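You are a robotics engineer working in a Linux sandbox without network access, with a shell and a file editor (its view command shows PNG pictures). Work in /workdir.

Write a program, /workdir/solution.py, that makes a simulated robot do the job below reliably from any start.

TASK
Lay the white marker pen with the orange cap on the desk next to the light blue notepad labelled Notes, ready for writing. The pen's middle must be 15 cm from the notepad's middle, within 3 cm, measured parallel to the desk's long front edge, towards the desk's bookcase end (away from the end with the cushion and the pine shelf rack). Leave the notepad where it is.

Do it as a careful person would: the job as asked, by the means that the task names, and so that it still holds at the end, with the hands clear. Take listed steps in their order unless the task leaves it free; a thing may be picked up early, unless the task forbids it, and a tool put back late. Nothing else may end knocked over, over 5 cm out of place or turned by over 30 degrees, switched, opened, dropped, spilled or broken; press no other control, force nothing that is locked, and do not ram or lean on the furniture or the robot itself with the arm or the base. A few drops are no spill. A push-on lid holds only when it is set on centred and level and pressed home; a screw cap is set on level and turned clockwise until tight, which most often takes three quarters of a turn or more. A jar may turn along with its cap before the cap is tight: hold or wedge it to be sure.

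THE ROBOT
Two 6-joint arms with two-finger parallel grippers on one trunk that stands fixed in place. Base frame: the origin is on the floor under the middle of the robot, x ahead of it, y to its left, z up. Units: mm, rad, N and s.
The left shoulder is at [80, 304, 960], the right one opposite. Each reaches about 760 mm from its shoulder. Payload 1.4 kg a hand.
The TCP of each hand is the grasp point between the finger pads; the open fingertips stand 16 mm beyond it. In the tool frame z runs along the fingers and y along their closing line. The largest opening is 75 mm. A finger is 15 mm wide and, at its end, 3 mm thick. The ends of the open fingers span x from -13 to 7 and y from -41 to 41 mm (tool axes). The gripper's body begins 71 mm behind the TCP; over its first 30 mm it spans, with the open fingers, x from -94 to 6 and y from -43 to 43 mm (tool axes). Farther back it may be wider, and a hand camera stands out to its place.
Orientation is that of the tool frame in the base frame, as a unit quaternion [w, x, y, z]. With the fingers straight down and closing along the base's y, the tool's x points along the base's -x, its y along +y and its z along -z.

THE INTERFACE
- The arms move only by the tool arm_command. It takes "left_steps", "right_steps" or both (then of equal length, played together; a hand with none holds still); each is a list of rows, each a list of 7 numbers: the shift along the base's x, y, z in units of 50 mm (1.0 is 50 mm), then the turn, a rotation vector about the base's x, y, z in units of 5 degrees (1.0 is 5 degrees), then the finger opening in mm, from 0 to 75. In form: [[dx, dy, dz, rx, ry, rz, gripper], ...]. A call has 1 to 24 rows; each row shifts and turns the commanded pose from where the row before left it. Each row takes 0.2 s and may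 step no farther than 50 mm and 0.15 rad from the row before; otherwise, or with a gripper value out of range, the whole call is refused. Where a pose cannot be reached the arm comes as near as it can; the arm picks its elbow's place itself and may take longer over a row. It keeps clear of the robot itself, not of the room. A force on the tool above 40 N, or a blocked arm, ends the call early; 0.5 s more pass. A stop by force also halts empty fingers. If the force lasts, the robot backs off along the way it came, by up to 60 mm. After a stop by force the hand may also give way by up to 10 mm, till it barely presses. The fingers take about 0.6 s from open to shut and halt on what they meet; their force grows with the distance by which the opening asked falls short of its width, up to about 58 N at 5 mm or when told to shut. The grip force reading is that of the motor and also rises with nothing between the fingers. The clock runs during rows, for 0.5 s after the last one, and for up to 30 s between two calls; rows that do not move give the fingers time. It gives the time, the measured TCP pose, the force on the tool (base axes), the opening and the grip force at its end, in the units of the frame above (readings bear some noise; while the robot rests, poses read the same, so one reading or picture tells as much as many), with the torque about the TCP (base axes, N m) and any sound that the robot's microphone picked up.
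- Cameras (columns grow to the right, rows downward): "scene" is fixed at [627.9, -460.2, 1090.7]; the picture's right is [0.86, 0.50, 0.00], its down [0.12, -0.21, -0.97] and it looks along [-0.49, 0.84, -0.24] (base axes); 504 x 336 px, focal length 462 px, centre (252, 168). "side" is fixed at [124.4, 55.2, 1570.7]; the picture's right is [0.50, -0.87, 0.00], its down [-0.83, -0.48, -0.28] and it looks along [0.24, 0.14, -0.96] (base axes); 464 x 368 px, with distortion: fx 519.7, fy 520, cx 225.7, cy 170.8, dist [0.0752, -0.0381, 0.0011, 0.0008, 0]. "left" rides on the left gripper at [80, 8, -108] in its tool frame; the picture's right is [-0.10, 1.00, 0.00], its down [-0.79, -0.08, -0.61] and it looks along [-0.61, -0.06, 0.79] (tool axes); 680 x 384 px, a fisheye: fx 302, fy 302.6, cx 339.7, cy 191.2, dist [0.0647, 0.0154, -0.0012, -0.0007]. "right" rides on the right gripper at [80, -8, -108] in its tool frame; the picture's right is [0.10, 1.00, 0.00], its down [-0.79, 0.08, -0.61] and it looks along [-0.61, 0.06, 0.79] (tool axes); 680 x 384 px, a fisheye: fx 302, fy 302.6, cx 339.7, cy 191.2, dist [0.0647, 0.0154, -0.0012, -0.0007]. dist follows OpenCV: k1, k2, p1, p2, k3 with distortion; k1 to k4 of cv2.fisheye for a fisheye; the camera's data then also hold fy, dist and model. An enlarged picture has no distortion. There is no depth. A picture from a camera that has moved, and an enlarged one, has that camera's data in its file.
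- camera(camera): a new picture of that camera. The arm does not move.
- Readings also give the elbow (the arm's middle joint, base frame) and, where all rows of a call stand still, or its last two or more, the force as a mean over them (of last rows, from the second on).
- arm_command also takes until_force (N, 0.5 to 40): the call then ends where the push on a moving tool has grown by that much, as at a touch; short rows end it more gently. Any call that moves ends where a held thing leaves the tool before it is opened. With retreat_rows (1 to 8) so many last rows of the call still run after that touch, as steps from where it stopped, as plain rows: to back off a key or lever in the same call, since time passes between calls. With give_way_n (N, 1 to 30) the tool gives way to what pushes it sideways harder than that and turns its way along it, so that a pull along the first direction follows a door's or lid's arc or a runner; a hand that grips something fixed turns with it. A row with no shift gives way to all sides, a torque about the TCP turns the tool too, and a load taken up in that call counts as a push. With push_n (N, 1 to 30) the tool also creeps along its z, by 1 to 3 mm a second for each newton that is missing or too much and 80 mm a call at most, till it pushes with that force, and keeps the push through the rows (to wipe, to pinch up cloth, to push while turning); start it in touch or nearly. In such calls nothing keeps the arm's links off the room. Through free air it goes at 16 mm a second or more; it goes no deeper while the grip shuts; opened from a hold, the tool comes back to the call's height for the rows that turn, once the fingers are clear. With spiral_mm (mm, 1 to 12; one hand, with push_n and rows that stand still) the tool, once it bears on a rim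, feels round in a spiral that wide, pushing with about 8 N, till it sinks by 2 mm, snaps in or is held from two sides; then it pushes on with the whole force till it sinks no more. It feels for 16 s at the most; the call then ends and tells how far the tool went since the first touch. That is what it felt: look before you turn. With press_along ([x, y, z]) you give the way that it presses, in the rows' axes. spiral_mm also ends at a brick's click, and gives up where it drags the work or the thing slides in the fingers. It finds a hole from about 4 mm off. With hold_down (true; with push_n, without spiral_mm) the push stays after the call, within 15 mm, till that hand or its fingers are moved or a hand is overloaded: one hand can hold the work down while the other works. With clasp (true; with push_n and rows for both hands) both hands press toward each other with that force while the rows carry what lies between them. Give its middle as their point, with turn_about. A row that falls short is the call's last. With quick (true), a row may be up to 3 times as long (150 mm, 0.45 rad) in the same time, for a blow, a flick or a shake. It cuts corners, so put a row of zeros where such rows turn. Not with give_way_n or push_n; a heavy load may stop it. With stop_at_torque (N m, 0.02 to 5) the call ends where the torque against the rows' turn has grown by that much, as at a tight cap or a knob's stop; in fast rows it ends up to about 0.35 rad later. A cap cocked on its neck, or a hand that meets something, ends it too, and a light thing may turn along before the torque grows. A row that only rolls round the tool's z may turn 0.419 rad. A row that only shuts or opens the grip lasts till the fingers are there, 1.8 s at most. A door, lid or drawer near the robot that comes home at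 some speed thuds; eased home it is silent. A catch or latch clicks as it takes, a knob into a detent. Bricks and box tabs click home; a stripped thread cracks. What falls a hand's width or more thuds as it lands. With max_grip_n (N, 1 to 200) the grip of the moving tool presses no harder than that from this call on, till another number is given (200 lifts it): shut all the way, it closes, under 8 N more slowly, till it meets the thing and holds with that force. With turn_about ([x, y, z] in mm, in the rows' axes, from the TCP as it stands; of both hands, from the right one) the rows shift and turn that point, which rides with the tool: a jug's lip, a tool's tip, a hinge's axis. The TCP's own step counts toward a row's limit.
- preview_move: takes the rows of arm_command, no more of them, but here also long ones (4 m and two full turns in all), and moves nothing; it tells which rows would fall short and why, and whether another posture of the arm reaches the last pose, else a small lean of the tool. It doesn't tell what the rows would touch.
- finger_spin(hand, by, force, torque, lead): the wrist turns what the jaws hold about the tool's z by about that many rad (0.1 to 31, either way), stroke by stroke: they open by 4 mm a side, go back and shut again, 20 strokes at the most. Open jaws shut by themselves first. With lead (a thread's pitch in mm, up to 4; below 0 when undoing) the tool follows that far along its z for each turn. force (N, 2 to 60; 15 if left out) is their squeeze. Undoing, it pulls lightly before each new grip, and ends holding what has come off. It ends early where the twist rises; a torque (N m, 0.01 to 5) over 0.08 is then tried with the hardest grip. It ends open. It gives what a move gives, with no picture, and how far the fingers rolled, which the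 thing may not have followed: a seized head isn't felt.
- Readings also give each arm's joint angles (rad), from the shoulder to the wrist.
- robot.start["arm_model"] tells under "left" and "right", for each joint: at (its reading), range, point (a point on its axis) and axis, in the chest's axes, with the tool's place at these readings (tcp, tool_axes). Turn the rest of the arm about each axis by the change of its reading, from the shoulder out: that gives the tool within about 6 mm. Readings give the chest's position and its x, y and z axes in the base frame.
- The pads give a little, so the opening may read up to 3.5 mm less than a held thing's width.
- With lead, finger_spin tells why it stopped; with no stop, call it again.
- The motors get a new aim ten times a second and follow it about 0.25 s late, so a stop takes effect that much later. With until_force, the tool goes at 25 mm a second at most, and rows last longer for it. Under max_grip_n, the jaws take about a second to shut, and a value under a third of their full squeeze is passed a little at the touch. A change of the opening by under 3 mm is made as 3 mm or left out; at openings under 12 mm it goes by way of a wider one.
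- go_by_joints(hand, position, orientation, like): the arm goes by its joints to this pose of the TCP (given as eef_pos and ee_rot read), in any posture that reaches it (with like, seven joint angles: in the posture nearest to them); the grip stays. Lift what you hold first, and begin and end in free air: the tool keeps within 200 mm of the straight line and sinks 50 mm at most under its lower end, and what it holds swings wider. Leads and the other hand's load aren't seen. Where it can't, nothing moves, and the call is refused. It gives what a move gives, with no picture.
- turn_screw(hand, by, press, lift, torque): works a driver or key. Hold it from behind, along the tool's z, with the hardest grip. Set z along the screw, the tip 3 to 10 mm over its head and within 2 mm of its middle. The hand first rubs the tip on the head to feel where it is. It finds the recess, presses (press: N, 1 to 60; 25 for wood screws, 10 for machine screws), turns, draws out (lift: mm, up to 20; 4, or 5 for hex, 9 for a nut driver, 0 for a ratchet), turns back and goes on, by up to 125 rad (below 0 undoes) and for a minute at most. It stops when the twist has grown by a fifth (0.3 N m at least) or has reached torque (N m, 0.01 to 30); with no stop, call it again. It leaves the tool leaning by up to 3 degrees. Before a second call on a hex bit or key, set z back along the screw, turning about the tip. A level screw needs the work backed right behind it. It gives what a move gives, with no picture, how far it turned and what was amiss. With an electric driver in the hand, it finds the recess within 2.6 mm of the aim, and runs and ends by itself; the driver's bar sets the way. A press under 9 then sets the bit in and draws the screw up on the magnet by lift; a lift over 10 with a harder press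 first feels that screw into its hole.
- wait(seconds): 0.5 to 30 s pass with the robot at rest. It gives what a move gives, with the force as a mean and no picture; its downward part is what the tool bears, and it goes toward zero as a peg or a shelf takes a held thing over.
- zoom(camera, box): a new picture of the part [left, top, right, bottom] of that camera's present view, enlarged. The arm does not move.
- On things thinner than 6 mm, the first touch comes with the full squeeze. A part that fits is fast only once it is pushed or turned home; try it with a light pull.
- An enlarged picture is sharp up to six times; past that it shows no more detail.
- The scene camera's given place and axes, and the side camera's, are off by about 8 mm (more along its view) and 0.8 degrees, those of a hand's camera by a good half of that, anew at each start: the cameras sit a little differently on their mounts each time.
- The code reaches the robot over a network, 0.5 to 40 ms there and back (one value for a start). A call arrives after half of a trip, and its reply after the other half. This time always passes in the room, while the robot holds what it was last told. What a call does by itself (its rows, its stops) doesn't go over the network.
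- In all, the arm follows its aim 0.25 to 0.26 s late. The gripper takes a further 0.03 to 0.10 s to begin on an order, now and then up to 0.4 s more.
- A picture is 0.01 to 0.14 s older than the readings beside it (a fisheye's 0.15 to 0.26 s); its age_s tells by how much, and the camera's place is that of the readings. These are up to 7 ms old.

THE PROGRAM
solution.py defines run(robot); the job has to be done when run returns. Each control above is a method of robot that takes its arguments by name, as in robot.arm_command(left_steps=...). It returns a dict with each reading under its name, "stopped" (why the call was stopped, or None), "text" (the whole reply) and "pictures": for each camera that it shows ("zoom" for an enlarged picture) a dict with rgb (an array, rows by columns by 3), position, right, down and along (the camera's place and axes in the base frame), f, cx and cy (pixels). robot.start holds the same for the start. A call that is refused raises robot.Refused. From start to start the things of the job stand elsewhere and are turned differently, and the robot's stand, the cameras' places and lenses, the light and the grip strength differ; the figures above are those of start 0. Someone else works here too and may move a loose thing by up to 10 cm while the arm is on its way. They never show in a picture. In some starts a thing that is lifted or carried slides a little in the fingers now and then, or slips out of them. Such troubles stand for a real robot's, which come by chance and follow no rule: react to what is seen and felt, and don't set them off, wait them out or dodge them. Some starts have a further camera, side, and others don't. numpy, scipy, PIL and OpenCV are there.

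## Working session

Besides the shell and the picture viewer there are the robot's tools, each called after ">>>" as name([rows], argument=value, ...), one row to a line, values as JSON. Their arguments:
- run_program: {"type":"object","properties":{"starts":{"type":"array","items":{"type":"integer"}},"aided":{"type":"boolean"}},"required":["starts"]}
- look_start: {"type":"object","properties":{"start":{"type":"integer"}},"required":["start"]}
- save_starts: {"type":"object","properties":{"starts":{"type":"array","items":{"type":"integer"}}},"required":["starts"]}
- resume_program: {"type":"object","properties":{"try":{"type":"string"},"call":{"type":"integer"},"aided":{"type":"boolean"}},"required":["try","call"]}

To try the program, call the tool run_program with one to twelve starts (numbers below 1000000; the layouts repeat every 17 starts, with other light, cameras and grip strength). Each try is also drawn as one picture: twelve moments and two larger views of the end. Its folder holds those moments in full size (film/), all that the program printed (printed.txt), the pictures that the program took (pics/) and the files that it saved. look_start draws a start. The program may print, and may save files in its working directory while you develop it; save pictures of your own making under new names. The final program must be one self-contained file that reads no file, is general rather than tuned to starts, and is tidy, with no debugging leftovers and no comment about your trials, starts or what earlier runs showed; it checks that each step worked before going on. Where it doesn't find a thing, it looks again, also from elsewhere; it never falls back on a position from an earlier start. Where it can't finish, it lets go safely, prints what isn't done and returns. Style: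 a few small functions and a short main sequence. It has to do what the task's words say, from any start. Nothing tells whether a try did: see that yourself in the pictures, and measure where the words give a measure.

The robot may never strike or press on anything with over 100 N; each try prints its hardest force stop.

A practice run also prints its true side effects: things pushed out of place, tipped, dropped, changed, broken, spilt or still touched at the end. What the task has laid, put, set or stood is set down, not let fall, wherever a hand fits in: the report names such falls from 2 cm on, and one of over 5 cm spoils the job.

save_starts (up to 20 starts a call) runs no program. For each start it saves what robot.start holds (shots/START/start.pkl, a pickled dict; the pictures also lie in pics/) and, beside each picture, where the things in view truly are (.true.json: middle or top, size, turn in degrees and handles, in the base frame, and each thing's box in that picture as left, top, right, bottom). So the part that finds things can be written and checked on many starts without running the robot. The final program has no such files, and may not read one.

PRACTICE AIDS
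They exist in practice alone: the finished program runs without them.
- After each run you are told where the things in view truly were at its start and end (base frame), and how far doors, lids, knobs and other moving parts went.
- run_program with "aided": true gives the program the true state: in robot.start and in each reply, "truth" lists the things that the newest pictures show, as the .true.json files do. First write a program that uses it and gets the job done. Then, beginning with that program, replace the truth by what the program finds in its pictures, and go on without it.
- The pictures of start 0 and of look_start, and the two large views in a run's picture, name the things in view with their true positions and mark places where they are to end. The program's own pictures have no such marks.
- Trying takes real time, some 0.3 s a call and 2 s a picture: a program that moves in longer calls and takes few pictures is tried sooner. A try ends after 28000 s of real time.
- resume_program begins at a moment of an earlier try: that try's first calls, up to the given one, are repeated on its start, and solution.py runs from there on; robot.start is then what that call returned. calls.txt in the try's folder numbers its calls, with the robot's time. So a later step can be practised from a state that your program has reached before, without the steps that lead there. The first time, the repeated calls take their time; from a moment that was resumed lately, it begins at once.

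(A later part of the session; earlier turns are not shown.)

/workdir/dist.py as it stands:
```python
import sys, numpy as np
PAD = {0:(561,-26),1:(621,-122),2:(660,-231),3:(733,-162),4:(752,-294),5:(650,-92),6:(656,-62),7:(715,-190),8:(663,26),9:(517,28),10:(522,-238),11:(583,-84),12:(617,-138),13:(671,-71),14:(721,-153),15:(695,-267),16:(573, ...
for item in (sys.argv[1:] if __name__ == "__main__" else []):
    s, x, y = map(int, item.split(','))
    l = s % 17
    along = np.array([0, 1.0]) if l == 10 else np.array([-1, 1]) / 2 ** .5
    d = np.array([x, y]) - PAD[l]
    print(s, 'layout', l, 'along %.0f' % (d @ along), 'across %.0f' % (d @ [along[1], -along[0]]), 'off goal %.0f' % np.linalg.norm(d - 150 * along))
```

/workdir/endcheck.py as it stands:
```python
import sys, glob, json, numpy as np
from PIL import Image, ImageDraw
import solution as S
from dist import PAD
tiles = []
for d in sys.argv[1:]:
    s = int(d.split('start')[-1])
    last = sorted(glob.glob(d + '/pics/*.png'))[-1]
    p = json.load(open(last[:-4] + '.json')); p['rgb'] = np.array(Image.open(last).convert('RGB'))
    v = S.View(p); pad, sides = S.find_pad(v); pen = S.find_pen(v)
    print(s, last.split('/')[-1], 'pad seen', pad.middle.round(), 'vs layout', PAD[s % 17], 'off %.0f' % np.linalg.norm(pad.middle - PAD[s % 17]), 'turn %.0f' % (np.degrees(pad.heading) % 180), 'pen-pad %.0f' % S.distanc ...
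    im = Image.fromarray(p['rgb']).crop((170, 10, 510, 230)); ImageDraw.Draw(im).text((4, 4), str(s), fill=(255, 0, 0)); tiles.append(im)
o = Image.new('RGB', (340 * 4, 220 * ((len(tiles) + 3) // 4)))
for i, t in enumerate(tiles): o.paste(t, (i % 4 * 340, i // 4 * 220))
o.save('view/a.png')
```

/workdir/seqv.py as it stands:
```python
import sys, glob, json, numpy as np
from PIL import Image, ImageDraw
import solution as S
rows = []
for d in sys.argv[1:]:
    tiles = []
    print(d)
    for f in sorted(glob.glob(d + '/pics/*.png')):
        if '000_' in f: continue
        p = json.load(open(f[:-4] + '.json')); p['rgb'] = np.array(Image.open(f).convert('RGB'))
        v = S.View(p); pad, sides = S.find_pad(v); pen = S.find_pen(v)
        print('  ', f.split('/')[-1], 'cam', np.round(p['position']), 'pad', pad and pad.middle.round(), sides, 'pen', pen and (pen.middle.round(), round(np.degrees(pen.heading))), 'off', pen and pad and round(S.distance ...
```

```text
truly, parts that move: adder clear key slides from 0 (shut) to 3 (open) mm: -0 at the start, -0 to -0 on the way, -0 at the end; adder one key slides from 0 (shut) to 3 (open) mm: -0 at the start, -0 to -0 on the way, -0 at the end; shavings drawer slides from 0 (shut) to 56 (open) mm: 0 at the start, 0 to 0 on the way, 0 at the end; adder zero key slides from 0 (shut) to 3 (open) mm: -0 at the start, -0 to -0 on the way, -0 at the end; adder four key slides from 0 (shut) to 3 (open) mm: -0 at the start, -0 to -0 on the way, -0 at the end; adder two key slides from 0 (shut) to 3 (open) mm: -0 at the start, -0 to -0 on the way, -0 at the end; adder equals key slides from 0 (shut) to 3 (open) mm: -0 at the start, -0 to -0 on the way, -0 at the end; adder five key slides from 0 (shut) to 3 (open) mm: -0 at the start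, -0 to -0 on the way, -0 at the end
A step failed: the pen was not under the hand.
The pen lies beside the notepad.

start 4017: the program ran to its end; ended at 55 s after 52 calls; force stops 0; side effects: none; picture: runs/021_start4017/film.png
truly, at the start (base frame, mm): marker middle [344.0, 178.0, 768.0], turned -45.0 degrees; white desk wing top [742.0, 36.0, 760.0], turned -45.0 degrees; blunt pencil middle [344.0, 342.0, 764.0], turned 46.0 degrees; blunt pencil middle [358.0, 356.0, 764.0], turned 46.0 degrees; blunt pencil middle [373.0, 370.0, 764.0], turned 46.0 degrees; adder equals key middle [519.0, 385.0, 795.0], slid to -0.0 (shut 0.0, open 3.0); adder plus key middle [540.0, 364.0, 795.0], slid to -0.0 (shut 0.0, open 3.0); adder zero key middle [498.0, 406.0, 795.0], slid to -0.0 (shut 0.0, open 3.0); adder clear key middle [477.0, 428.0, 795.0], slid to -0.0 (shut 0.0, open 3.0); letter scale switch middle [592.0, 286.0, 793.0], slid to 0.0 (shut 0.0, open 14.0); adder three key middle [540.0, 406.0, 801.0], slid to -0.0 (shut 0.0, open 3.0); adder minus key middle [562.0, 385.0, 801.0], slid to -0.0 (shut 0.0, open 3.0); desk stamp drawer middle [477.0, 146.0, 650.0], slid to 0.0 (shut 0.0, open 360.0); adder two key middle [519.0, 428.0, 801.0], slid to -0.0 (shut 0.0, open 3.0); adder one key middle [498.0, 449.0, 801.0], slid to -0.0 (shut 0.0, open 3.0); adder six key middle [562.0, 428.0, 807.0], slid to -0.0 (shut 0.0, open 3.0)
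truly, at the end (base frame, mm): marker middle [551.0, 16.0, 768.0], turned -45.0 degrees; white desk wing top [742.0, 36.0, 760.0], turned -45.0 degrees; blunt pencil middle [344.0, 342.0, 764.0], turned 46.0 degrees; blunt pencil middle [358.0, 356.0, 764.0], turned 46.0 degrees; blunt pencil middle [373.0, 370.0, 764.0], turned 46.0 degrees; adder clear key middle [477.0, 428.0, 795.0], slid to -0.0 (shut 0.0, open 3.0); adder zero key middle [498.0, 406.0, 795.0], slid to -0.0 (shut 0.0, open 3.0); adder equals key middle [519.0, 385.0, 795.0], slid to -0.0 (shut 0.0, open 3.0); adder one key middle [498.0, 449.0, 801.0], slid to -0.0 (shut 0.0, open 3.0); adder two key middle [519.0, 428.0, 801.0], slid to -0.0 (shut 0.0, open 3.0); adder plus key middle [540.0, 364.0, 795.0], slid to -0.0 (shut 0.0, open 3.0); adder three key middle [540.0, 406.0, 801.0], slid to -0.0 (shut 0.0, open 3.0); adder four key middle [519.0, 470.0, 807.0], slid to -0.0 (shut 0.0, open 3.0); adder five key middle [540.0, 449.0, 807.0], slid to -0.0 (shut 0.0, open 3.0); adder minus key middle [562.0, 385.0, 801.0], slid to -0.0 (shut 0.0, open 3.0); adder six key middle [562.0, 428.0, 807.0], slid to -0.0 (shut 0.0, open 3.0)
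truly, parts that move: adder equals key slides from 0 (shut) to 3 (open) mm: -0 at the start, -0 to -0 on the way, -0 at the end; adder plus key slides from 0 (shut) to 3 (open) mm: -0 at the start, -0 to -0 on the way, -0 at the end; adder zero key slides from 0 (shut) to 3 (open) mm: -0 at the start, -0 to -0 on the way, -0 at the end; adder clear key slides from 0 (shut) to 3 (open) mm: -0 at the start, -0 to -0 on the way, -0 at the end; letter scale switch slides from 0 (shut) to 14 (open) mm: 0 at the start, 0 to 0 on the way, 0 at the end; adder three key slides from 0 (shut) to 3 (open) mm: -0 at the start, -0 to -0 on the way, -0 at the end; adder minus key slides from 0 (shut) to 3 (open) mm: -0 at the start, -0 to -0 on the way, -0 at the end; desk stamp drawer slides from 0 (shut) to 360 (open) mm: 0 at the start, 0 to 0 on the way, 0 at the end
A step failed: the pen was not under the hand.
The pen lies beside the notepad.

start 5006: the program ran to its end; ended at 48 s after 40 calls; force stops 0; side effects: none; picture: runs/021_start5006/film.png
truly, at the start (base frame, mm): marker middle [335.0, 276.0, 768.0], turned -45.0 degrees; white desk wing top [778.0, 71.0, 760.0], turned -45.0 degrees; blunt pencil middle [380.0, 377.0, 764.0], turned 46.0 degrees; blunt pencil middle [394.0, 391.0, 764.0], turned 46.0 degrees; blunt pencil middle [408.0, 405.0, 764.0], turned 46.0 degrees; adder clear key middle [512.0, 463.0, 795.0], slid to -0.0 (shut 0.0, open 3.0); adder zero key middle [533.0, 442.0, 795.0], slid to -0.0 (shut 0.0, open 3.0); adder equals key middle [554.0, 421.0, 795.0], slid to -0.0 (shut 0.0, open 3.0); adder one key middle [533.0, 484.0, 801.0], slid to -0.0 (shut 0.0, open 3.0); adder plus key middle [576.0, 399.0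, 795.0], slid to -0.0 (shut 0.0, open 3.0); adder two key middle [554.0, 463.0, 801.0], slid to -0.0 (shut 0.0, open 3.0); adder three key middle [576.0, 442.0, 801.0], slid to -0.0 (shut 0.0, open 3.0); desk stamp drawer middle [512.0, 182.0, 650.0], slid to 0.0 (shut 0.0, open 360.0); adder four key middle [554.0, 505.0, 807.0], slid to -0.0 (shut 0.0, open 3.0); adder minus key middle [597.0, 421.0, 801.0], slid to -0.0 (shut 0.0, open 3.0); adder five key middle [576.0, 484.0, 807.0], slid to -0.0 (shut 0.0, open 3.0)
truly, at the end (base frame, mm): marker middle [564.0, 137.0, 768.0], turned -45.0 degrees; white desk wing top [778.0, 71.0, 760.0], turned -45.0 degrees; blunt pencil middle [380.0, 377.0, 764.0], turned 46.0 degrees; blunt pencil middle [394.0, 391.0, 764.0], turned 46.0 degrees; blunt pencil middle [408.0, 405.0, 764.0], turned 46.0 degrees; adder clear key middle [512.0, 463.0, 795.0], slid to -0.0 (shut 0.0, open 3.0); adder zero key middle [533.0, 442.0, 795.0], slid to -0.0 (shut 0.0, open 3.0); adder equals key middle [554.0, 421.0, 795.0], slid to -0.0 (shut 0.0, open 3.0); adder one key middle [533.0, 484.0, 801.0], slid to -0.0 (shut 0.0, open 3.0); adder two key middle [554.0, 463.0, 801.0], slid to -0.0 (shut 0.0, open 3.0); adder plus key middle [576.0, 399.0, 795.0], slid to -0.0 (shut 0.0, open 3.0); adder three key middle [576.0, 442.0, 801.0], slid to -0.0 (shut 0.0, open 3.0); adder four key middle [554.0, 505.0, 807.0], slid to -0.0 (shut 0.0, open 3.0); adder minus key middle [597.0, 421.0, 801.0], slid to -0.0 (shut 0.0, open 3.0); adder five key middle [576.0, 484.0, 807.0], slid to -0.0 (shut 0.0, open 3.0); adder six key middle [597.0, 463.0, 807.0], slid to -0.0 (shut 0.0, open 3.0)
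truly, parts that move: adder clear key slides from 0 (shut) to 3 (open) mm: -0 at the start, -0 to -0 on the way, -0 at the end; adder zero key slides from 0 (shut) to 3 (open) mm: -0 at the start, -0 to -0 on the way, -0 at the end; adder equals key slides from 0 (shut) to 3 (open) mm: -0 at the start, -0 to -0 on the way, -0 at the end; adder one key slides from 0 (shut) to 3 (open) mm: -0 at the start, -0 to -0 on the way, -0 at the end; adder plus key slides from 0 (shut) to 3 (open) mm: -0 at the start, -0 to -0 on the way, -0 at the end; adder two key slides from 0 (shut) to 3 (open) mm: -0 at the start, -0 to -0 on the way, -0 at the end; adder three key slides from 0 (shut) to 3 (open) mm: -0 at the start, -0 to -0 on the way, -0 at the end; desk stamp drawer slides from 0 (shut) to 360 (open) mm: 0 at the start, 0 to 0 on the way, 0 at the end
The pen lies beside the notepad.

start 5007: the program ran to its end; ended at 82 s after 77 calls; force stops 0; side effects: none; picture: runs/021_start5007/film.png
truly, at the start (base frame, mm): marker middle [308.0, 167.0, 768.0], turned -45.0 degrees; white desk wing top [742.0, 36.0, 760.0], turned -45.0 degrees; blunt pencil middle [344.0, 342.0, 764.0], turned 46.0 degrees; blunt pencil middle [358.0, 356.0, 764.0], turned 46.0 degrees; blunt pencil middle [373.0, 370.0, 764.0], turned 46.0 degrees; adder clear key middle [477.0, 428.0, 795.0], slid to -0.0 (shut 0.0, open 3.0); adder zero key middle [498.0, 406.0, 795.0], slid to -0.0 (shut 0.0, open 3.0); adder equals key middle [519.0, 385.0, 795.0], slid to -0.0 (shut 0.0, open 3.0); adder plus key middle [540.0, 364.0, 795.0], slid to -0.0 (shut 0.0, open 3.0); adder one key middle [498.0, 449.0, 801.0], slid to -0.0 (shut 0.0, open 3.0); adder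 two key middle [519.0, 428.0, 801.0], slid to -0.0 (shut 0.0, open 3.0); adder three key middle [540.0, 406.0, 801.0], slid to -0.0 (shut 0.0, open 3.0); jotter middle [517.0, 28.0, 764.0], turned -45.0 degrees; adder minus key middle [562.0, 385.0, 801.0], slid to -0.0 (shut 0.0, open 3.0); adder four key middle [519.0, 470.0, 807.0], slid to -0.0 (shut 0.0, open 3.0); adder five key middle [540.0, 449.0, 807.0], slid to -0.0 (shut 0.0, open 3.0)
truly, at the end (base frame, mm): marker middle [420.0, 126.0, 768.0], turned -47.0 degrees; white desk wing top [742.0, 36.0, 760.0], turned -45.0 degrees; blunt pencil middle [344.0, 342.0, 764.0], turned 46.0 degrees; blunt pencil middle [358.0, 356.0, 764.0], turned 46.0 degrees; blunt pencil middle [373.0, 370.0, 764.0], turned 46.0 degrees; adder clear key middle [477.0, 428.0, 795.0], slid to -0.0 (shut 0.0, open 3.0); adder zero key middle [498.0, 406.0, 795.0], slid to -0.0 (shut 0.0, open 3.0); adder equals key middle [519.0, 385.0, 795.0], slid to -0.0 (shut 0.0, open 3.0); adder one key middle [498.0, 449.0, 801.0], slid to -0.0 (shut 0.0, open 3.0); adder two key middle [519.0, 428.0, 801.0], slid to -0.0 (shut 0.0, open 3.0); adder plus key middle [540.0, 364.0, 795.0], slid to -0.0 (shut 0.0, open 3.0); adder three key middle [540.0, 406.0, 801.0], slid to -0.0 (shut 0.0, open 3.0); adder four key middle [519.0, 470.0, 807.0], slid to -0.0 (shut 0.0, open 3.0); adder five key middle [540.0, 449.0, 807.0], slid to -0.0 (shut 0.0, open 3.0); adder minus key middle [562.0, 385.0, 801.0], slid to -0.0 (shut 0.0, open 3.0); adder six key middle [562.0, 428.0, 807.0], slid to -0.0 (shut 0.0, open 3.0)
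truly, parts that move: adder clear key slides from 0 (shut) to 3 (open) mm: -0 at the start, -0 to -0 on the way, -0 at the end; adder zero key slides from 0 (shut) to 3 (open) mm: -0 at the start, -0 to -0 on the way, -0 at the end; adder equals key slides from 0 (shut) to 3 (open) mm: -0 at the start, -0 to -0 on the way, -0 at the end; adder plus key slides from 0 (shut) to 3 (open) mm: -0 at the start, -0 to -0 on the way, -0 at the end; adder one key slides from 0 (shut) to 3 (open) mm: -0 at the start, -0 to -0 on the way, -0 at the end; adder two key slides from 0 (shut) to 3 (open) mm: -0 at the start, -0 to -0 on the way, -0 at the end; adder three key slides from 0 (shut) to 3 (open) mm: -0 at the start, -0 to -0 on the way, -0 at the end; adder minus key slides from 0 (shut) to 3 (open) mm: -0 at the start, -0 to -0 on the way, -0 at the end
The pen lies beside the notepad.

start 6004: the program ran to its end; ended at 45 s after 43 calls; force stops 0; side effects: none; picture: runs/021_start6004/film.png
truly, at the start (base frame, mm): marker middle [651.0, 14.0, 768.0], turned -45.0 degrees; white desk wing top [778.0, 71.0, 760.0], turned -45.0 degrees; blunt pencil middle [380.0, 377.0, 764.0], turned 46.0 degrees; blunt pencil middle [394.0, 391.0, 764.0], turned 46.0 degrees; blunt pencil middle [408.0, 405.0, 764.0], turned 45.0 degrees; desk stamp drawer middle [513.0, 182.0, 650.0], slid to 0.0 (shut 0.0, open 360.0); jotter middle [733.0, -162.0, 764.0], turned -45.0 degrees; letter scale switch middle [628.0, 321.0, 793.0], slid to 0.0 (shut 0.0, open 14.0); adder plus key middle [576.0, 399.0, 795.0], slid to -0.0 (shut 0.0, open 3.0); adder equals key middle [555.0, 420.0, 795.0], slid to -0.0 (shut 0.0, open 3.0); adder zero key middle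 [533.0, 442.0, 795.0], slid to -0.0 (shut 0.0, open 3.0); adder clear key middle [512.0, 463.0, 795.0], slid to -0.0 (shut 0.0, open 3.0); adder minus key middle [597.0, 420.0, 801.0], slid to -0.0 (shut 0.0, open 3.0); adder three key middle [576.0, 442.0, 801.0], slid to -0.0 (shut 0.0, open 3.0); adder two key middle [555.0, 463.0, 801.0], slid to -0.0 (shut 0.0, open 3.0); adder one key middle [533.0, 484.0, 801.0], slid to -0.0 (shut 0.0, open 3.0)
truly, at the end (base frame, mm): marker middle [633.0, -51.0, 768.0], turned -44.0 degrees; white desk wing top [778.0, 71.0, 760.0], turned -45.0 degrees; blunt pencil middle [380.0, 377.0, 764.0], turned 46.0 degrees; blunt pencil middle [394.0, 391.0, 764.0], turned 46.0 degrees; blunt pencil middle [408.0, 405.0, 764.0], turned 45.0 degrees; adder clear key middle [512.0, 463.0, 795.0], slid to -0.0 (shut 0.0, open 3.0); adder zero key middle [533.0, 442.0, 795.0], slid to -0.0 (shut 0.0, open 3.0); adder equals key middle [555.0, 420.0, 795.0], slid to -0.0 (shut 0.0, open 3.0); adder one key middle [533.0, 484.0, 801.0], slid to -0.0 (shut 0.0, open 3.0); adder two key middle [555.0, 463.0, 801.0], slid to -0.0 (shut 0.0, open 3.0); adder plus key middle [576.0, 399.0, 795.0], slid to -0.0 (shut 0.0, open 3.0); adder three key middle [576.0, 442.0, 801.0], slid to -0.0 (shut 0.0, open 3.0); adder four key middle [555.0, 505.0, 807.0], slid to -0.0 (shut 0.0, open 3.0); adder minus key middle [597.0, 420.0, 801.0], slid to -0.0 (shut 0.0, open 3.0); adder five key middle [576.0, 484.0, 807.0], slid to -0.0 (shut 0.0, open 3.0); adder six key middle [597.0, 463.0, 807.0], slid to -0.0 (shut 0.0, open 3.0)
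truly, parts that move: desk stamp drawer slides from 0 (shut) to 360 (open) mm: 0 at the start, 0 to 0 on the way, 0 at the end; letter scale switch slides from 0 (shut) to 14 (open) mm: 0 at the start, 0 to 0 on the way, 0 at the end; adder plus key slides from 0 (shut) to 3 (open) mm: -0 at the start, -0 to -0 on the way, -0 at the end; adder equals key slides from 0 (shut) to 3 (open) mm: -0 at the start, -0 to -0 on the way, -0 at the end; adder zero key slides from 0 (shut) to 3 (open) mm: -0 at the start, -0 to -0 on the way, -0 at the end; adder clear key slides from 0 (shut) to 3 (open) mm: -0 at the start, -0 to -0 on the way, -0 at the end; adder minus key slides from 0 (shut) to 3 (open) mm: -0 at the start, -0 to -0 on the way, -0 at the end; adder three key slides from 0 (shut) to 3 (open) mm: -0 at the start, -0 to -0 on the way, -0 at the end
The pen lies beside the notepad.

start 6008: the program ran to its end; ended at 46 s after 46 calls; force stops 0; side effects: none; picture: runs/021_start6008/film.png
truly, at the start (base frame, mm): marker middle [683.0, -4.0, 768.0], turned -45.0 degrees; white desk wing top [742.0, 35.0, 760.0], turned -45.0 degrees; blunt pencil middle [344.0, 342.0, 764.0], turned 46.0 degrees; blunt pencil middle [359.0, 356.0, 764.0], turned 46.0 degrees; blunt pencil middle [373.0, 370.0, 764.0], turned 45.0 degrees; desk stamp drawer middle [477.0, 146.0, 650.0], slid to 0.0 (shut 0.0, open 360.0); letter scale switch middle [592.0, 285.0, 793.0], slid to 0.0 (shut 0.0, open 14.0); adder plus key middle [541.0, 364.0, 795.0], slid to -0.0 (shut 0.0, open 3.0); adder equals key middle [519.0, 385.0, 795.0], slid to -0.0 (shut 0.0, open 3.0); adder zero key middle [498.0, 406.0, 795.0], slid to -0.0 (shut 0.0, open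 3.0); adder clear key middle [477.0, 427.0, 795.0], slid to -0.0 (shut 0.0, open 3.0); jotter middle [715.0, -190.0, 764.0], turned -45.0 degrees; adder minus key middle [562.0, 385.0, 801.0], slid to -0.0 (shut 0.0, open 3.0); tare key middle [678.0, 204.0, 789.0], slid to -0.0 (shut 0.0, open 3.0); adder three key middle [541.0, 406.0, 801.0], slid to -0.0 (shut 0.0, open 3.0); adder two key middle [519.0, 427.0, 801.0], slid to -0.0 (shut 0.0, open 3.0)
truly, at the end (base frame, mm): marker middle [618.0, -78.0, 768.0], turned -44.0 degrees; white desk wing top [742.0, 35.0, 760.0], turned -45.0 degrees; blunt pencil middle [344.0, 342.0, 764.0], turned 46.0 degrees; blunt pencil middle [359.0, 356.0, 764.0], turned 46.0 degrees; blunt pencil middle [373.0, 370.0, 764.0], turned 45.0 degrees; adder clear key middle [477.0, 427.0, 795.0], slid to -0.0 (shut 0.0, open 3.0); adder zero key middle [498.0, 406.0, 795.0], slid to -0.0 (shut 0.0, open 3.0); adder equals key middle [519.0, 385.0, 795.0], slid to -0.0 (shut 0.0, open 3.0); adder one key middle [498.0, 449.0, 801.0], slid to -0.0 (shut 0.0, open 3.0); adder two key middle [519.0, 427.0, 801.0], slid to -0.0 (shut 0.0, open 3.0); adder plus key middle [541.0, 364.0, 795.0], slid to -0.0 (shut 0.0, open 3.0); adder three key middle [541.0, 406.0, 801.0], slid to -0.0 (shut 0.0, open 3.0); adder four key middle [519.0, 470.0, 807.0], slid to -0.0 (shut 0.0, open 3.0); adder five key middle [541.0, 449.0, 807.0], slid to -0.0 (shut 0.0, open 3.0); adder minus key middle [562.0, 385.0, 801.0], slid to -0.0 (shut 0.0, open 3.0); adder six key middle [562.0, 427.0, 807.0], slid to -0.0 (shut 0.0, open 3.0)
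truly, parts that move: desk stamp drawer slides from 0 (shut) to 360 (open) mm: 0 at the start, 0 to 0 on the way, 0 at the end; letter scale switch slides from 0 (shut) to 14 (open) mm: 0 at the start, 0 to 0 on the way, 0 at the end; adder plus key slides from 0 (shut) to 3 (open) mm: -0 at the start, -0 to -0 on the way, -0 at the end; adder equals key slides from 0 (shut) to 3 (open) mm: -0 at the start, -0 to -0 on the way, -0 at the end; adder zero key slides from 0 (shut) to 3 (open) mm: -0 at the start, -0 to -0 on the way, -0 at the end; adder clear key slides from 0 (shut) to 3 (open) mm: -0 at the start, -0 to -0 on the way, -0 at the end; adder minus key slides from 0 (shut) to 3 (open) mm: -0 at the start, -0 to -0 on the way, -0 at the end; tare key slides from 0 (shut) to 3 (open) mm: -0 at the start, -0 to -0 on the way, -0 at the end
The pen lies beside the notepad.
```

```bash
cd /workdir && md5sum solution.py runs/019_start102/solution.py runs/021_start6008/solution.py && python dist.py 1006,630,-43 1010,608,-77 2026,635,-54 2030,613,-79 3011,566,-128 3024,591,-158 4016,641,-181 4017,551,16 5006,564,137 5007,420,126 6004,633,-51 6008,618,-78 && python endcheck.py runs/021_* && python seqv.py runs/021_start5007 runs/021_start3024 runs/021_start4016 runs/021_start4017; grep -c "not under the hand" runs/019_*/printed.txt runs/02[01]_*/printed.txt | grep -v ":0"
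```

```text
7f25c220bf24171f280c4181db620975  solution.py
7f25c220bf24171f280c4181db620975  runs/019_start102/solution.py
7f25c220bf24171f280c4181db620975  runs/021_start6008/solution.py
1006 layout 3 along 157 across 11 off goal 13
1010 layout 7 along 156 across 4 off goal 7
2026 layout 3 along 146 across 7 off goal 8
2030 layout 7 along 151 across 6 off goal 6
3011 layout 2 along 139 across 6 off goal 12
3024 layout 15 along 151 across 4 off goal 4
4016 layout 4 along 158 across 1 off goal 9
4017 layout 5 along 146 across 6 off goal 7
5006 layout 8 along 148 across 8 off goal 9
5007 layout 9 along 138 across 1 off goal 12
6004 layout 3 along 149 across 8 off goal 8
6008 layout 7 along 148 across 11 off goal 11
1006 047_right.png pad seen [ 732. -173.] vs layout (733, -162) off 11 turn 41 pen-pad 158
1010 048_right.png pad seen [ 723. -189.] vs layout (715, -190) off 9 turn 43 pen-pad 157
2026 061_right.png pad seen [ 740. -175.] vs layout (733, -162) off 15 turn 42 pen-pad 148
2030 050_right.png pad seen [ 724. -189.] vs layout (715, -190) off 9 turn 44 pen-pad 153
3011 058_right.png pad seen [ 668. -238.] vs layout (660, -231) off 11 turn 44 pen-pad 141
3024 059_right.png pad seen [ 693. -290.] vs layout (695, -267) off 23 turn 41 pen-pad 150
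4016 058_right.png pad seen [ 748. -285.] vs layout (752, -294) off 10 turn 47 pen-pad 159
4017 060_right.png pad seen [658. -94.] vs layout (650, -92) off 8 turn 43 pen-pad 148
5006 046_right.png pad seen [662.  31.] vs layout (663, 26) off 5 turn 46 pen-pad 151
5007 089_right.png pad seen [521.  16.] vs layout (517, 28) off 13 turn 42 pen-pad 139
6004 049_right.png pad seen [ 735. -173.] vs layout (733, -162) off 11 turn 42 pen-pad 151
6008 052_right.png pad seen [ 720. -196.] vs layout (715, -190) off 8 turn 43 pen-pad 149
runs/021_start5007
   001_side.png cam [ 449.  166. 1543.] pad [523.  51.] 2 pen (array([320., 169.]), 45) off 97
   006_right.png cam [ 282.  -81. 1065.] pad [521.  14.] 4 pen (array([320., 165.]), 42) off 109
   012_left.png cam [244. 110. 987.] pad [511.  24.] 4 pen None off None
   016_left.png cam [271.  94. 925.] pad [512.  27.] 4 pen (array([309., 157.]), 57) off 100
   025_left.png cam [263.  93. 885.] pad [514.  28.] 3 pen (array([309., 159.]), 56) off 104
   031_left.png cam [354.  72. 914.] pad [510.  25.] 4 pen None off None
   047_right.png cam [ 272. -101. 1061.] pad [521.  16.] 4 pen (array([431., 116.]), 40) off 15
   053_left.png cam [351.  63. 988.] pad [512.  23.] 4 pen (array([423., 113.]), 53) off 24
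   057_left.png cam [378.  54. 928.] pad [514.  28.] 3 pen (array([425., 116.]), 54) off 25
   067_left.png cam [372.  57. 885.] pad [513.  28.] 3 pen (array([424., 116.]), 54) off 25
   073_left.png cam [352.  75. 907.] pad [512.  27.] 4 pen (array([507., 209.]), 216) off 125
   089_right.png cam [ 272. -104. 1063.] pad [521.  16.] 4 pen (array([429., 119.]), 40) off 12
runs/021_start3024
   001_side.png cam [ 102.  117. 1712.] pad [ 678. -276.] 4 pen (array([602., -48.]), 45) off 128
   005_right.png cam [ 409. -434. 1024.] pad [ 697. -287.] 3 pen (array([643., -50.]), 42) off 129
   010_right.png cam [ 501. -193.  910.] pad [ 684. -265.] 3 pen (array([634., -20.]), 42) off 135
   016_right.png cam [ 530. -127.  854.] pad None 0 pen None off None
   021_right.png cam [ 421. -420. 1018.] pad [ 696. -283.] 3 pen (array([ 610., -131.]), 42) off 40
   026_right.png cam [ 494. -249.  944.] pad [ 685. -273.] 3 pen (array([ 597., -122.]), 42) off 38
   030_right.png cam [ 522. -208.  882.] pad [ 683. -269.] 3 pen (array([ 596., -118.]), 42) off 37
   038_right.png cam [ 510. -206.  845.] pad [ 685. -268.] 3 pen None off None
   045_right.png cam [ 498. -242.  871.] pad [ 684. -276.] 3 pen None off None
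   059_right.png cam [ 417. -418. 1017.] pad [ 693. -290.] 3 pen (array([ 598., -174.]), 40) off 3
runs/021_start4016
   001_side.png cam [ 200.  115. 1739.] pad [ 746. -252.] 4 pen (array([419., 165.]), 45) off 382
   006_right.png cam [ 453. -435.  981.] pad [ 749. -285.] 4 pen (array([403., 123.]), 54) off 386
   011_right.png cam [298. -40. 922.] pad None 0 pen (array([422., 141.]), 48) off None
   015_right.png cam [337.  36. 860.] pad None 0 pen None off None
   020_right.png cam [ 467. -481.  981.] pad [ 746. -285.] 4 pen (array([387.,  26.]), 56) off 325
   025_right.png cam [ 296. -128.  930.] pad None 0 pen (array([405.,  41.]), 50) off None
   029_right.png cam [329. -66. 870.] pad None 0 pen (array([400.,  35.]), 50) off None
   037_right.png cam [326. -66. 837.] pad None 0 pen (array([395.,  31.]), 50) off None
   044_right.png cam [ 561. -279.  865.] pad [ 758. -290.] 3 pen None off None
   058_right.png cam [ 464. -479.  970.] pad [ 748. -285.] 4 pen (array([ 630., -178.]), 48) off 9
runs/021_start4017
   001_side.png cam [ 196.   41. 1601.] pad [639. -77.] 4 pen (array([332., 192.]), 45) off 259
   006_right.png cam [ 398. -209. 1064.] pad [657. -94.] 4 pen (array([357., 186.]), 45) off 261
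   010_right.png cam [235.  51. 931.] pad [679. -93.] 2 pen (array([350., 195.]), 44) off 289
   015_right.png cam [261. 101. 871.] pad None 0 pen None off None
   020_right.png cam [ 383. -244. 1023.] pad [658. -94.] 4 pen (array([342., 130.]), 48) off 243
   025_right.png cam [225.  -9. 930.] pad [680. -89.] 3 pen (array([344., 147.]), 45) off 267
   029_right.png cam [249.  43. 870.] pad [744. -81.] 2 pen (array([342., 133.]), 56) off 332
   037_right.png cam [247.  40. 835.] pad [358. -70.] 2 pen (array([348., 136.]), 56) off 110
   044_right.png cam [465. -73. 865.] pad [656. -90.] 3 pen None off None
   060_right.png cam [ 388. -243. 1018.] pad [658. -94.] 4 pen (array([561.,  18.]), 44) off 7
runs/019_start104/printed.txt:1
runs/019_start105/printed.txt:1
runs/019_start109/printed.txt:1
runs/020_start111/printed.txt:1
runs/020_start115/printed.txt:1
runs/020_start116/printed.txt:1
runs/021_start3024/printed.txt:1
runs/021_start4016/printed.txt:1
runs/021_start4017/printed.txt:1
```

View /workdir/view/a.png

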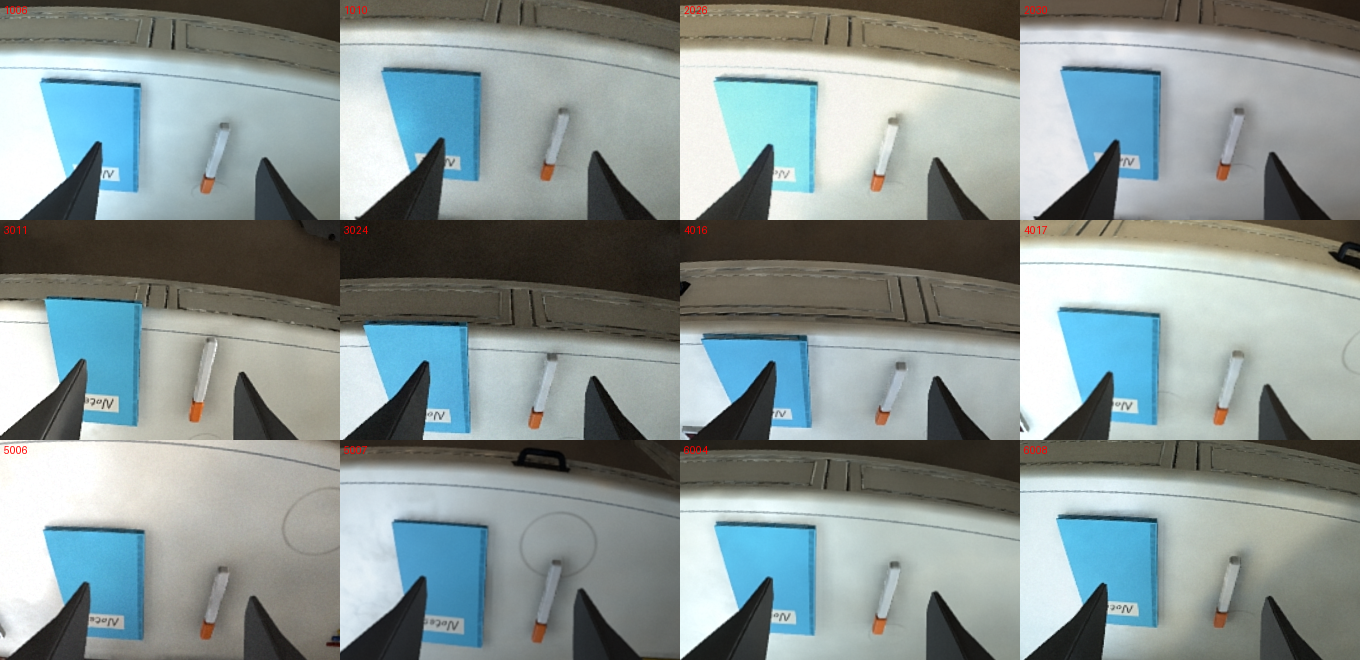

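```bash
cd /workdir && python seqv.py runs/019_start109 runs/020_start111 runs/020_start115 runs/020_start116 runs/021_start2026 runs/021_start3011 | grep -v "pen None"; cat runs/019_*/printed.txt runs/02[01]_*/printed.txt | cut -c1-110 | sort | uniq -c; grep -n "#" solution.py | cut -c1-150; grep -n "print(" solution.py; md5sum solution.py
```

```text
runs/019_start109
   001_side.png cam [ 554.  111. 1669.] pad [ 708. -174.] 4 pen (array([675.,  12.]), 44) off 108
   006_right.png cam [ 437. -332. 1024.] pad [ 726. -197.] 4 pen (array([703.,  -6.]), 44) off 113
   011_right.png cam [ 514. -198.  900.] pad [ 721. -194.] 3 pen (array([695.,  -5.]), 42) off 111
   022_right.png cam [ 450. -346. 1013.] pad [ 726. -195.] 4 pen (array([717., -97.]), 44) off 94
   027_right.png cam [ 537. -282.  901.] pad [ 720. -192.] 3 pen (array([711., -95.]), 44) off 94
   031_right.png cam [ 594. -221.  839.] pad [ 720. -189.] 3 pen (array([712., -91.]), 45) off 95
   043_right.png cam [ 604. -211.  794.] pad [ 719. -188.] 3 pen (array([729., -81.]), 51) off 112
   068_right.png cam [ 446. -344. 1027.] pad [ 727. -196.] 4 pen (array([638., -77.]), 44) off 16
   073_right.png cam [ 502. -219.  922.] pad [ 722. -195.] 3 pen (array([633., -77.]), 44) off 15
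   077_right.png cam [ 536. -169.  862.] pad [ 720. -192.] 3 pen (array([630., -74.]), 44) off 15
   089_right.png cam [ 538. -165.  816.] pad [ 724. -189.] 3 pen (array([634., -68.]), 44) off 12
   112_right.png cam [ 451. -346. 1014.] pad [ 727. -195.] 4 pen (array([632., -84.]), 45) off 8
runs/020_start111
   001_side.png cam [ 143.   33. 1555.] pad None 0 pen (array([314., 169.]), 44) off None
   002_scene.png cam [ 594. -391. 1120.] pad None 0 pen (array([295., 193.]), 44) off None
   003_right.png cam [ 191.   15. 1066.] pad [524.   3.] 4 pen (array([318., 155.]), 40) off 112
   007_right.png cam [ 277. -114. 1060.] pad [525.  15.] 4 pen (array([324., 167.]), 42) off 109
   014_left.png cam [245. 115. 989.] pad [515.  20.] 4 pen (array([307., 163.]), 44) off 110
   024_right.png cam [ 273.  -98. 1063.] pad [523.  17.] 4 pen (array([241., 181.]), 45) off 189
   035_left.png cam [191. 107. 926.] pad [516.  23.] 3 pen (array([233., 169.]), 57) off 183
   064_right.png cam [ 271. -102. 1063.] pad [523.  17.] 4 pen (array([430., 118.]), 40) off 13
runs/020_start115
   001_side.png cam [ 146.   10. 1552.] pad [665. -75.] 3 pen (array([429.,  48.]), 44) off 132
   006_right.png cam [ 394. -232. 1026.] pad [682. -82.] 4 pen (array([454.,  56.]), 42) off 132
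   011_right.png cam [317. -72. 921.] pad [682. -82.] 4 pen (array([443.,  53.]), 42) off 140
   015_right.png cam [344. -35. 861.] pad [680. -81.] 3 pen (array([518.,  93.]), 40) off 88
   023_right.png cam [ 373. -182. 1021.] pad [682. -85.] 3 pen (array([532.,  85.]), 45) off 76
   028_right.png cam [399. -55. 921.] pad [682. -72.] 3 pen (array([527., 103.]), 44) off 83
   042_right.png cam [419.   1. 827.] pad [721. -58.] 2 pen (array([510.,  91.]), 44) off 131
   064_right.png cam [ 406. -223. 1020.] pad [681. -82.] 4 pen (array([582.,  34.]), 42) off 3
runs/020_start116
   001_side.png cam [ 385.   30. 1611.] pad [ 696. -144.] 3 pen (array([434.,  26.]), 44) off 169
   006_right.png cam [ 425. -303. 1026.] pad [ 717. -160.] 4 pen (array([455.,   8.]), 46) off 168
   011_right.png cam [ 327. -124.  916.] pad [ 724. -148.] 4 pen (array([454.,  24.]), 45) off 176
   015_right.png cam [366. -73. 858.] pad [ 754. -136.] 3 pen (array([409.,  59.]), 44) off 261
   020_right.png cam [ 450. -312. 1025.] pad [ 717. -159.] 4 pen (array([407.,  28.]), 42) off 220
   025_right.png cam [ 275. -100.  916.] pad [ 725. -148.] 4 pen (array([406.,  43.]), 42) off 230
   058_right.png cam [ 453. -312. 1015.] pad [ 717. -160.] 4 pen (array([616., -49.]), 45) off 6
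runs/021_start2026
   001_side.png cam [ 277.  -62. 1640.] pad [ 725. -177.] 4 pen (array([642.,   1.]), 44) off 75
   009_right.png cam [ 417. -285. 1019.] pad None 0 pen (array([671.,  10.]), 42) off None
   014_side.png cam [ 277.  -62. 1640.] pad [ 724. -176.] 4 pen (array([642.,   2.]), 44) off 75
   017_right.png cam [ 438. -207. 1024.] pad [ 736. -176.] 4 pen (array([660.,   6.]), 42) off 74
   022_right.png cam [ 495. -147.  902.] pad [ 730. -164.] 3 pen (array([657.,  23.]), 40) off 78
   027_right.png cam [535. -92. 850.] pad [ 732. -156.] 3 pen (array([663.,  38.]), 40) off 80
   061_right.png cam [ 466. -317. 1025.] pad [ 740. -175.] 4 pen (array([645., -62.]), 42) off 5
runs/021_start3011
   001_side.png cam [ 531.  -44. 1591.] pad [ 639. -207.] 3 pen (array([531.,  63.]), 45) off 165
   014_side.png cam [ 531.  -44. 1591.] pad [ 637. -210.] 3 pen (array([530.,  59.]), 46) off 164
   017_right.png cam [ 348. -176. 1025.] pad [ 670. -232.] 3 pen (array([567.,  40.]), 45) off 164
   022_right.png cam [ 430. -101.  921.] pad [ 670. -228.] 2 pen (array([558.,  44.]), 45) off 164
   027_right.png cam [473. -54. 871.] pad None 0 pen (array([555.,  41.]), 44) off None
   036_right.png cam [470. -56. 835.] pad None 0 pen (array([567.,  36.]), 54) off None
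   058_right.png cam [ 425. -360. 1064.] pad [ 668. -238.] 4 pen (array([ 573., -135.]), 44) off 9
      9 A step failed: the pen was not under the hand.
      1 A step failed: the right arm was stopped in row 4 (right hand): the held thing left the tool; the commanded po
     29 The pen lies beside the notepad.
11:# Lengths are in mm, angles in rad, places in the base frame.
12:SPACING = 150.0                           # from the pad's middle to the pen's
13:DESK_Z = 760.0                            # nominal; pictures and touch correct it
16:CAP_LENGTH, CAP_OFFSET = 40.0, 50.0       # the offset is from the pen's middle to the cap's
17:CAP_HUE = 0.33                            # 0 is red, 1 is yellow
18:MOST_DOUBT = 6.0                          # a patch that scores higher is not the cap
20:CELL = 1.5                                # mm per pixel of the plan view
22:HAND_OUTLINE = np.array([[215, 115], [470, 115], [610, 280], [600, 384], [80, 384], [70, 280]])     # pixels
23:CAMERA_PLACE, SIGHT_LINE = np.array([80.0, 0, -108]), np.array([-0.545, 0, 0.839])                  # tool frame
24:HOLD_POINT = np.array([0, 0, 10.0])       # where the pen's axis passes between the fingertips, tool frame
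27:SAME_PLACE = 40.0                         # two looks at a thing that has not moved agree within this
28:NUDGE = 150.0                             # and at a thing that someone has moved, within this
29:CROSSING = 550.0                          # farther to the side of its shoulder, a hand meets the other arm
31:HOVER, LOW, CARRY = 100.0, 38.0, 26.0     # the hand's lift for a first look, for a last look, and with the pen
33:Thing = namedtuple("Thing", "middle heading")         # a pen heads to its cap, the pad away from the desk's front
34:Grasp = namedtuple("Grasp", "arm turn tilt back")     # the hand's heading, lean and hold, relative to the pen
61:# ---------------------------------------------------------------- seeing
168:    shades = (0.33, 0.55 * view.white, 1), (0.22, 235, 0.8), (0.12, 245, 0.65)     # from plain to paled by glare
246:    sheen = ~grown((redness < 0.12 * red) | (hue > 0.6), 1)          # a shiny face of the cap looks pink
306:# ---------------------------------------------------------------- moving
460:# ---------------------------------------------------------------- finding
509:# ---------------------------------------------------------------- handling
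615:    if distance(near_pen, pen) < 50:          # the hand's own offset, which also holds for a goal close by
620:# ---------------------------------------------------------------- the job
634:            print(f"The {arm.side} hand may not be clear: {trouble}.")
653:            print(f"A step failed: {trouble}.")
656:    print(f"Not done: the pen is not in its place; {undone}." if undone else "The pen lies beside the notepad.")
7f25c220bf24171f280c4181db620975  solution.py
```

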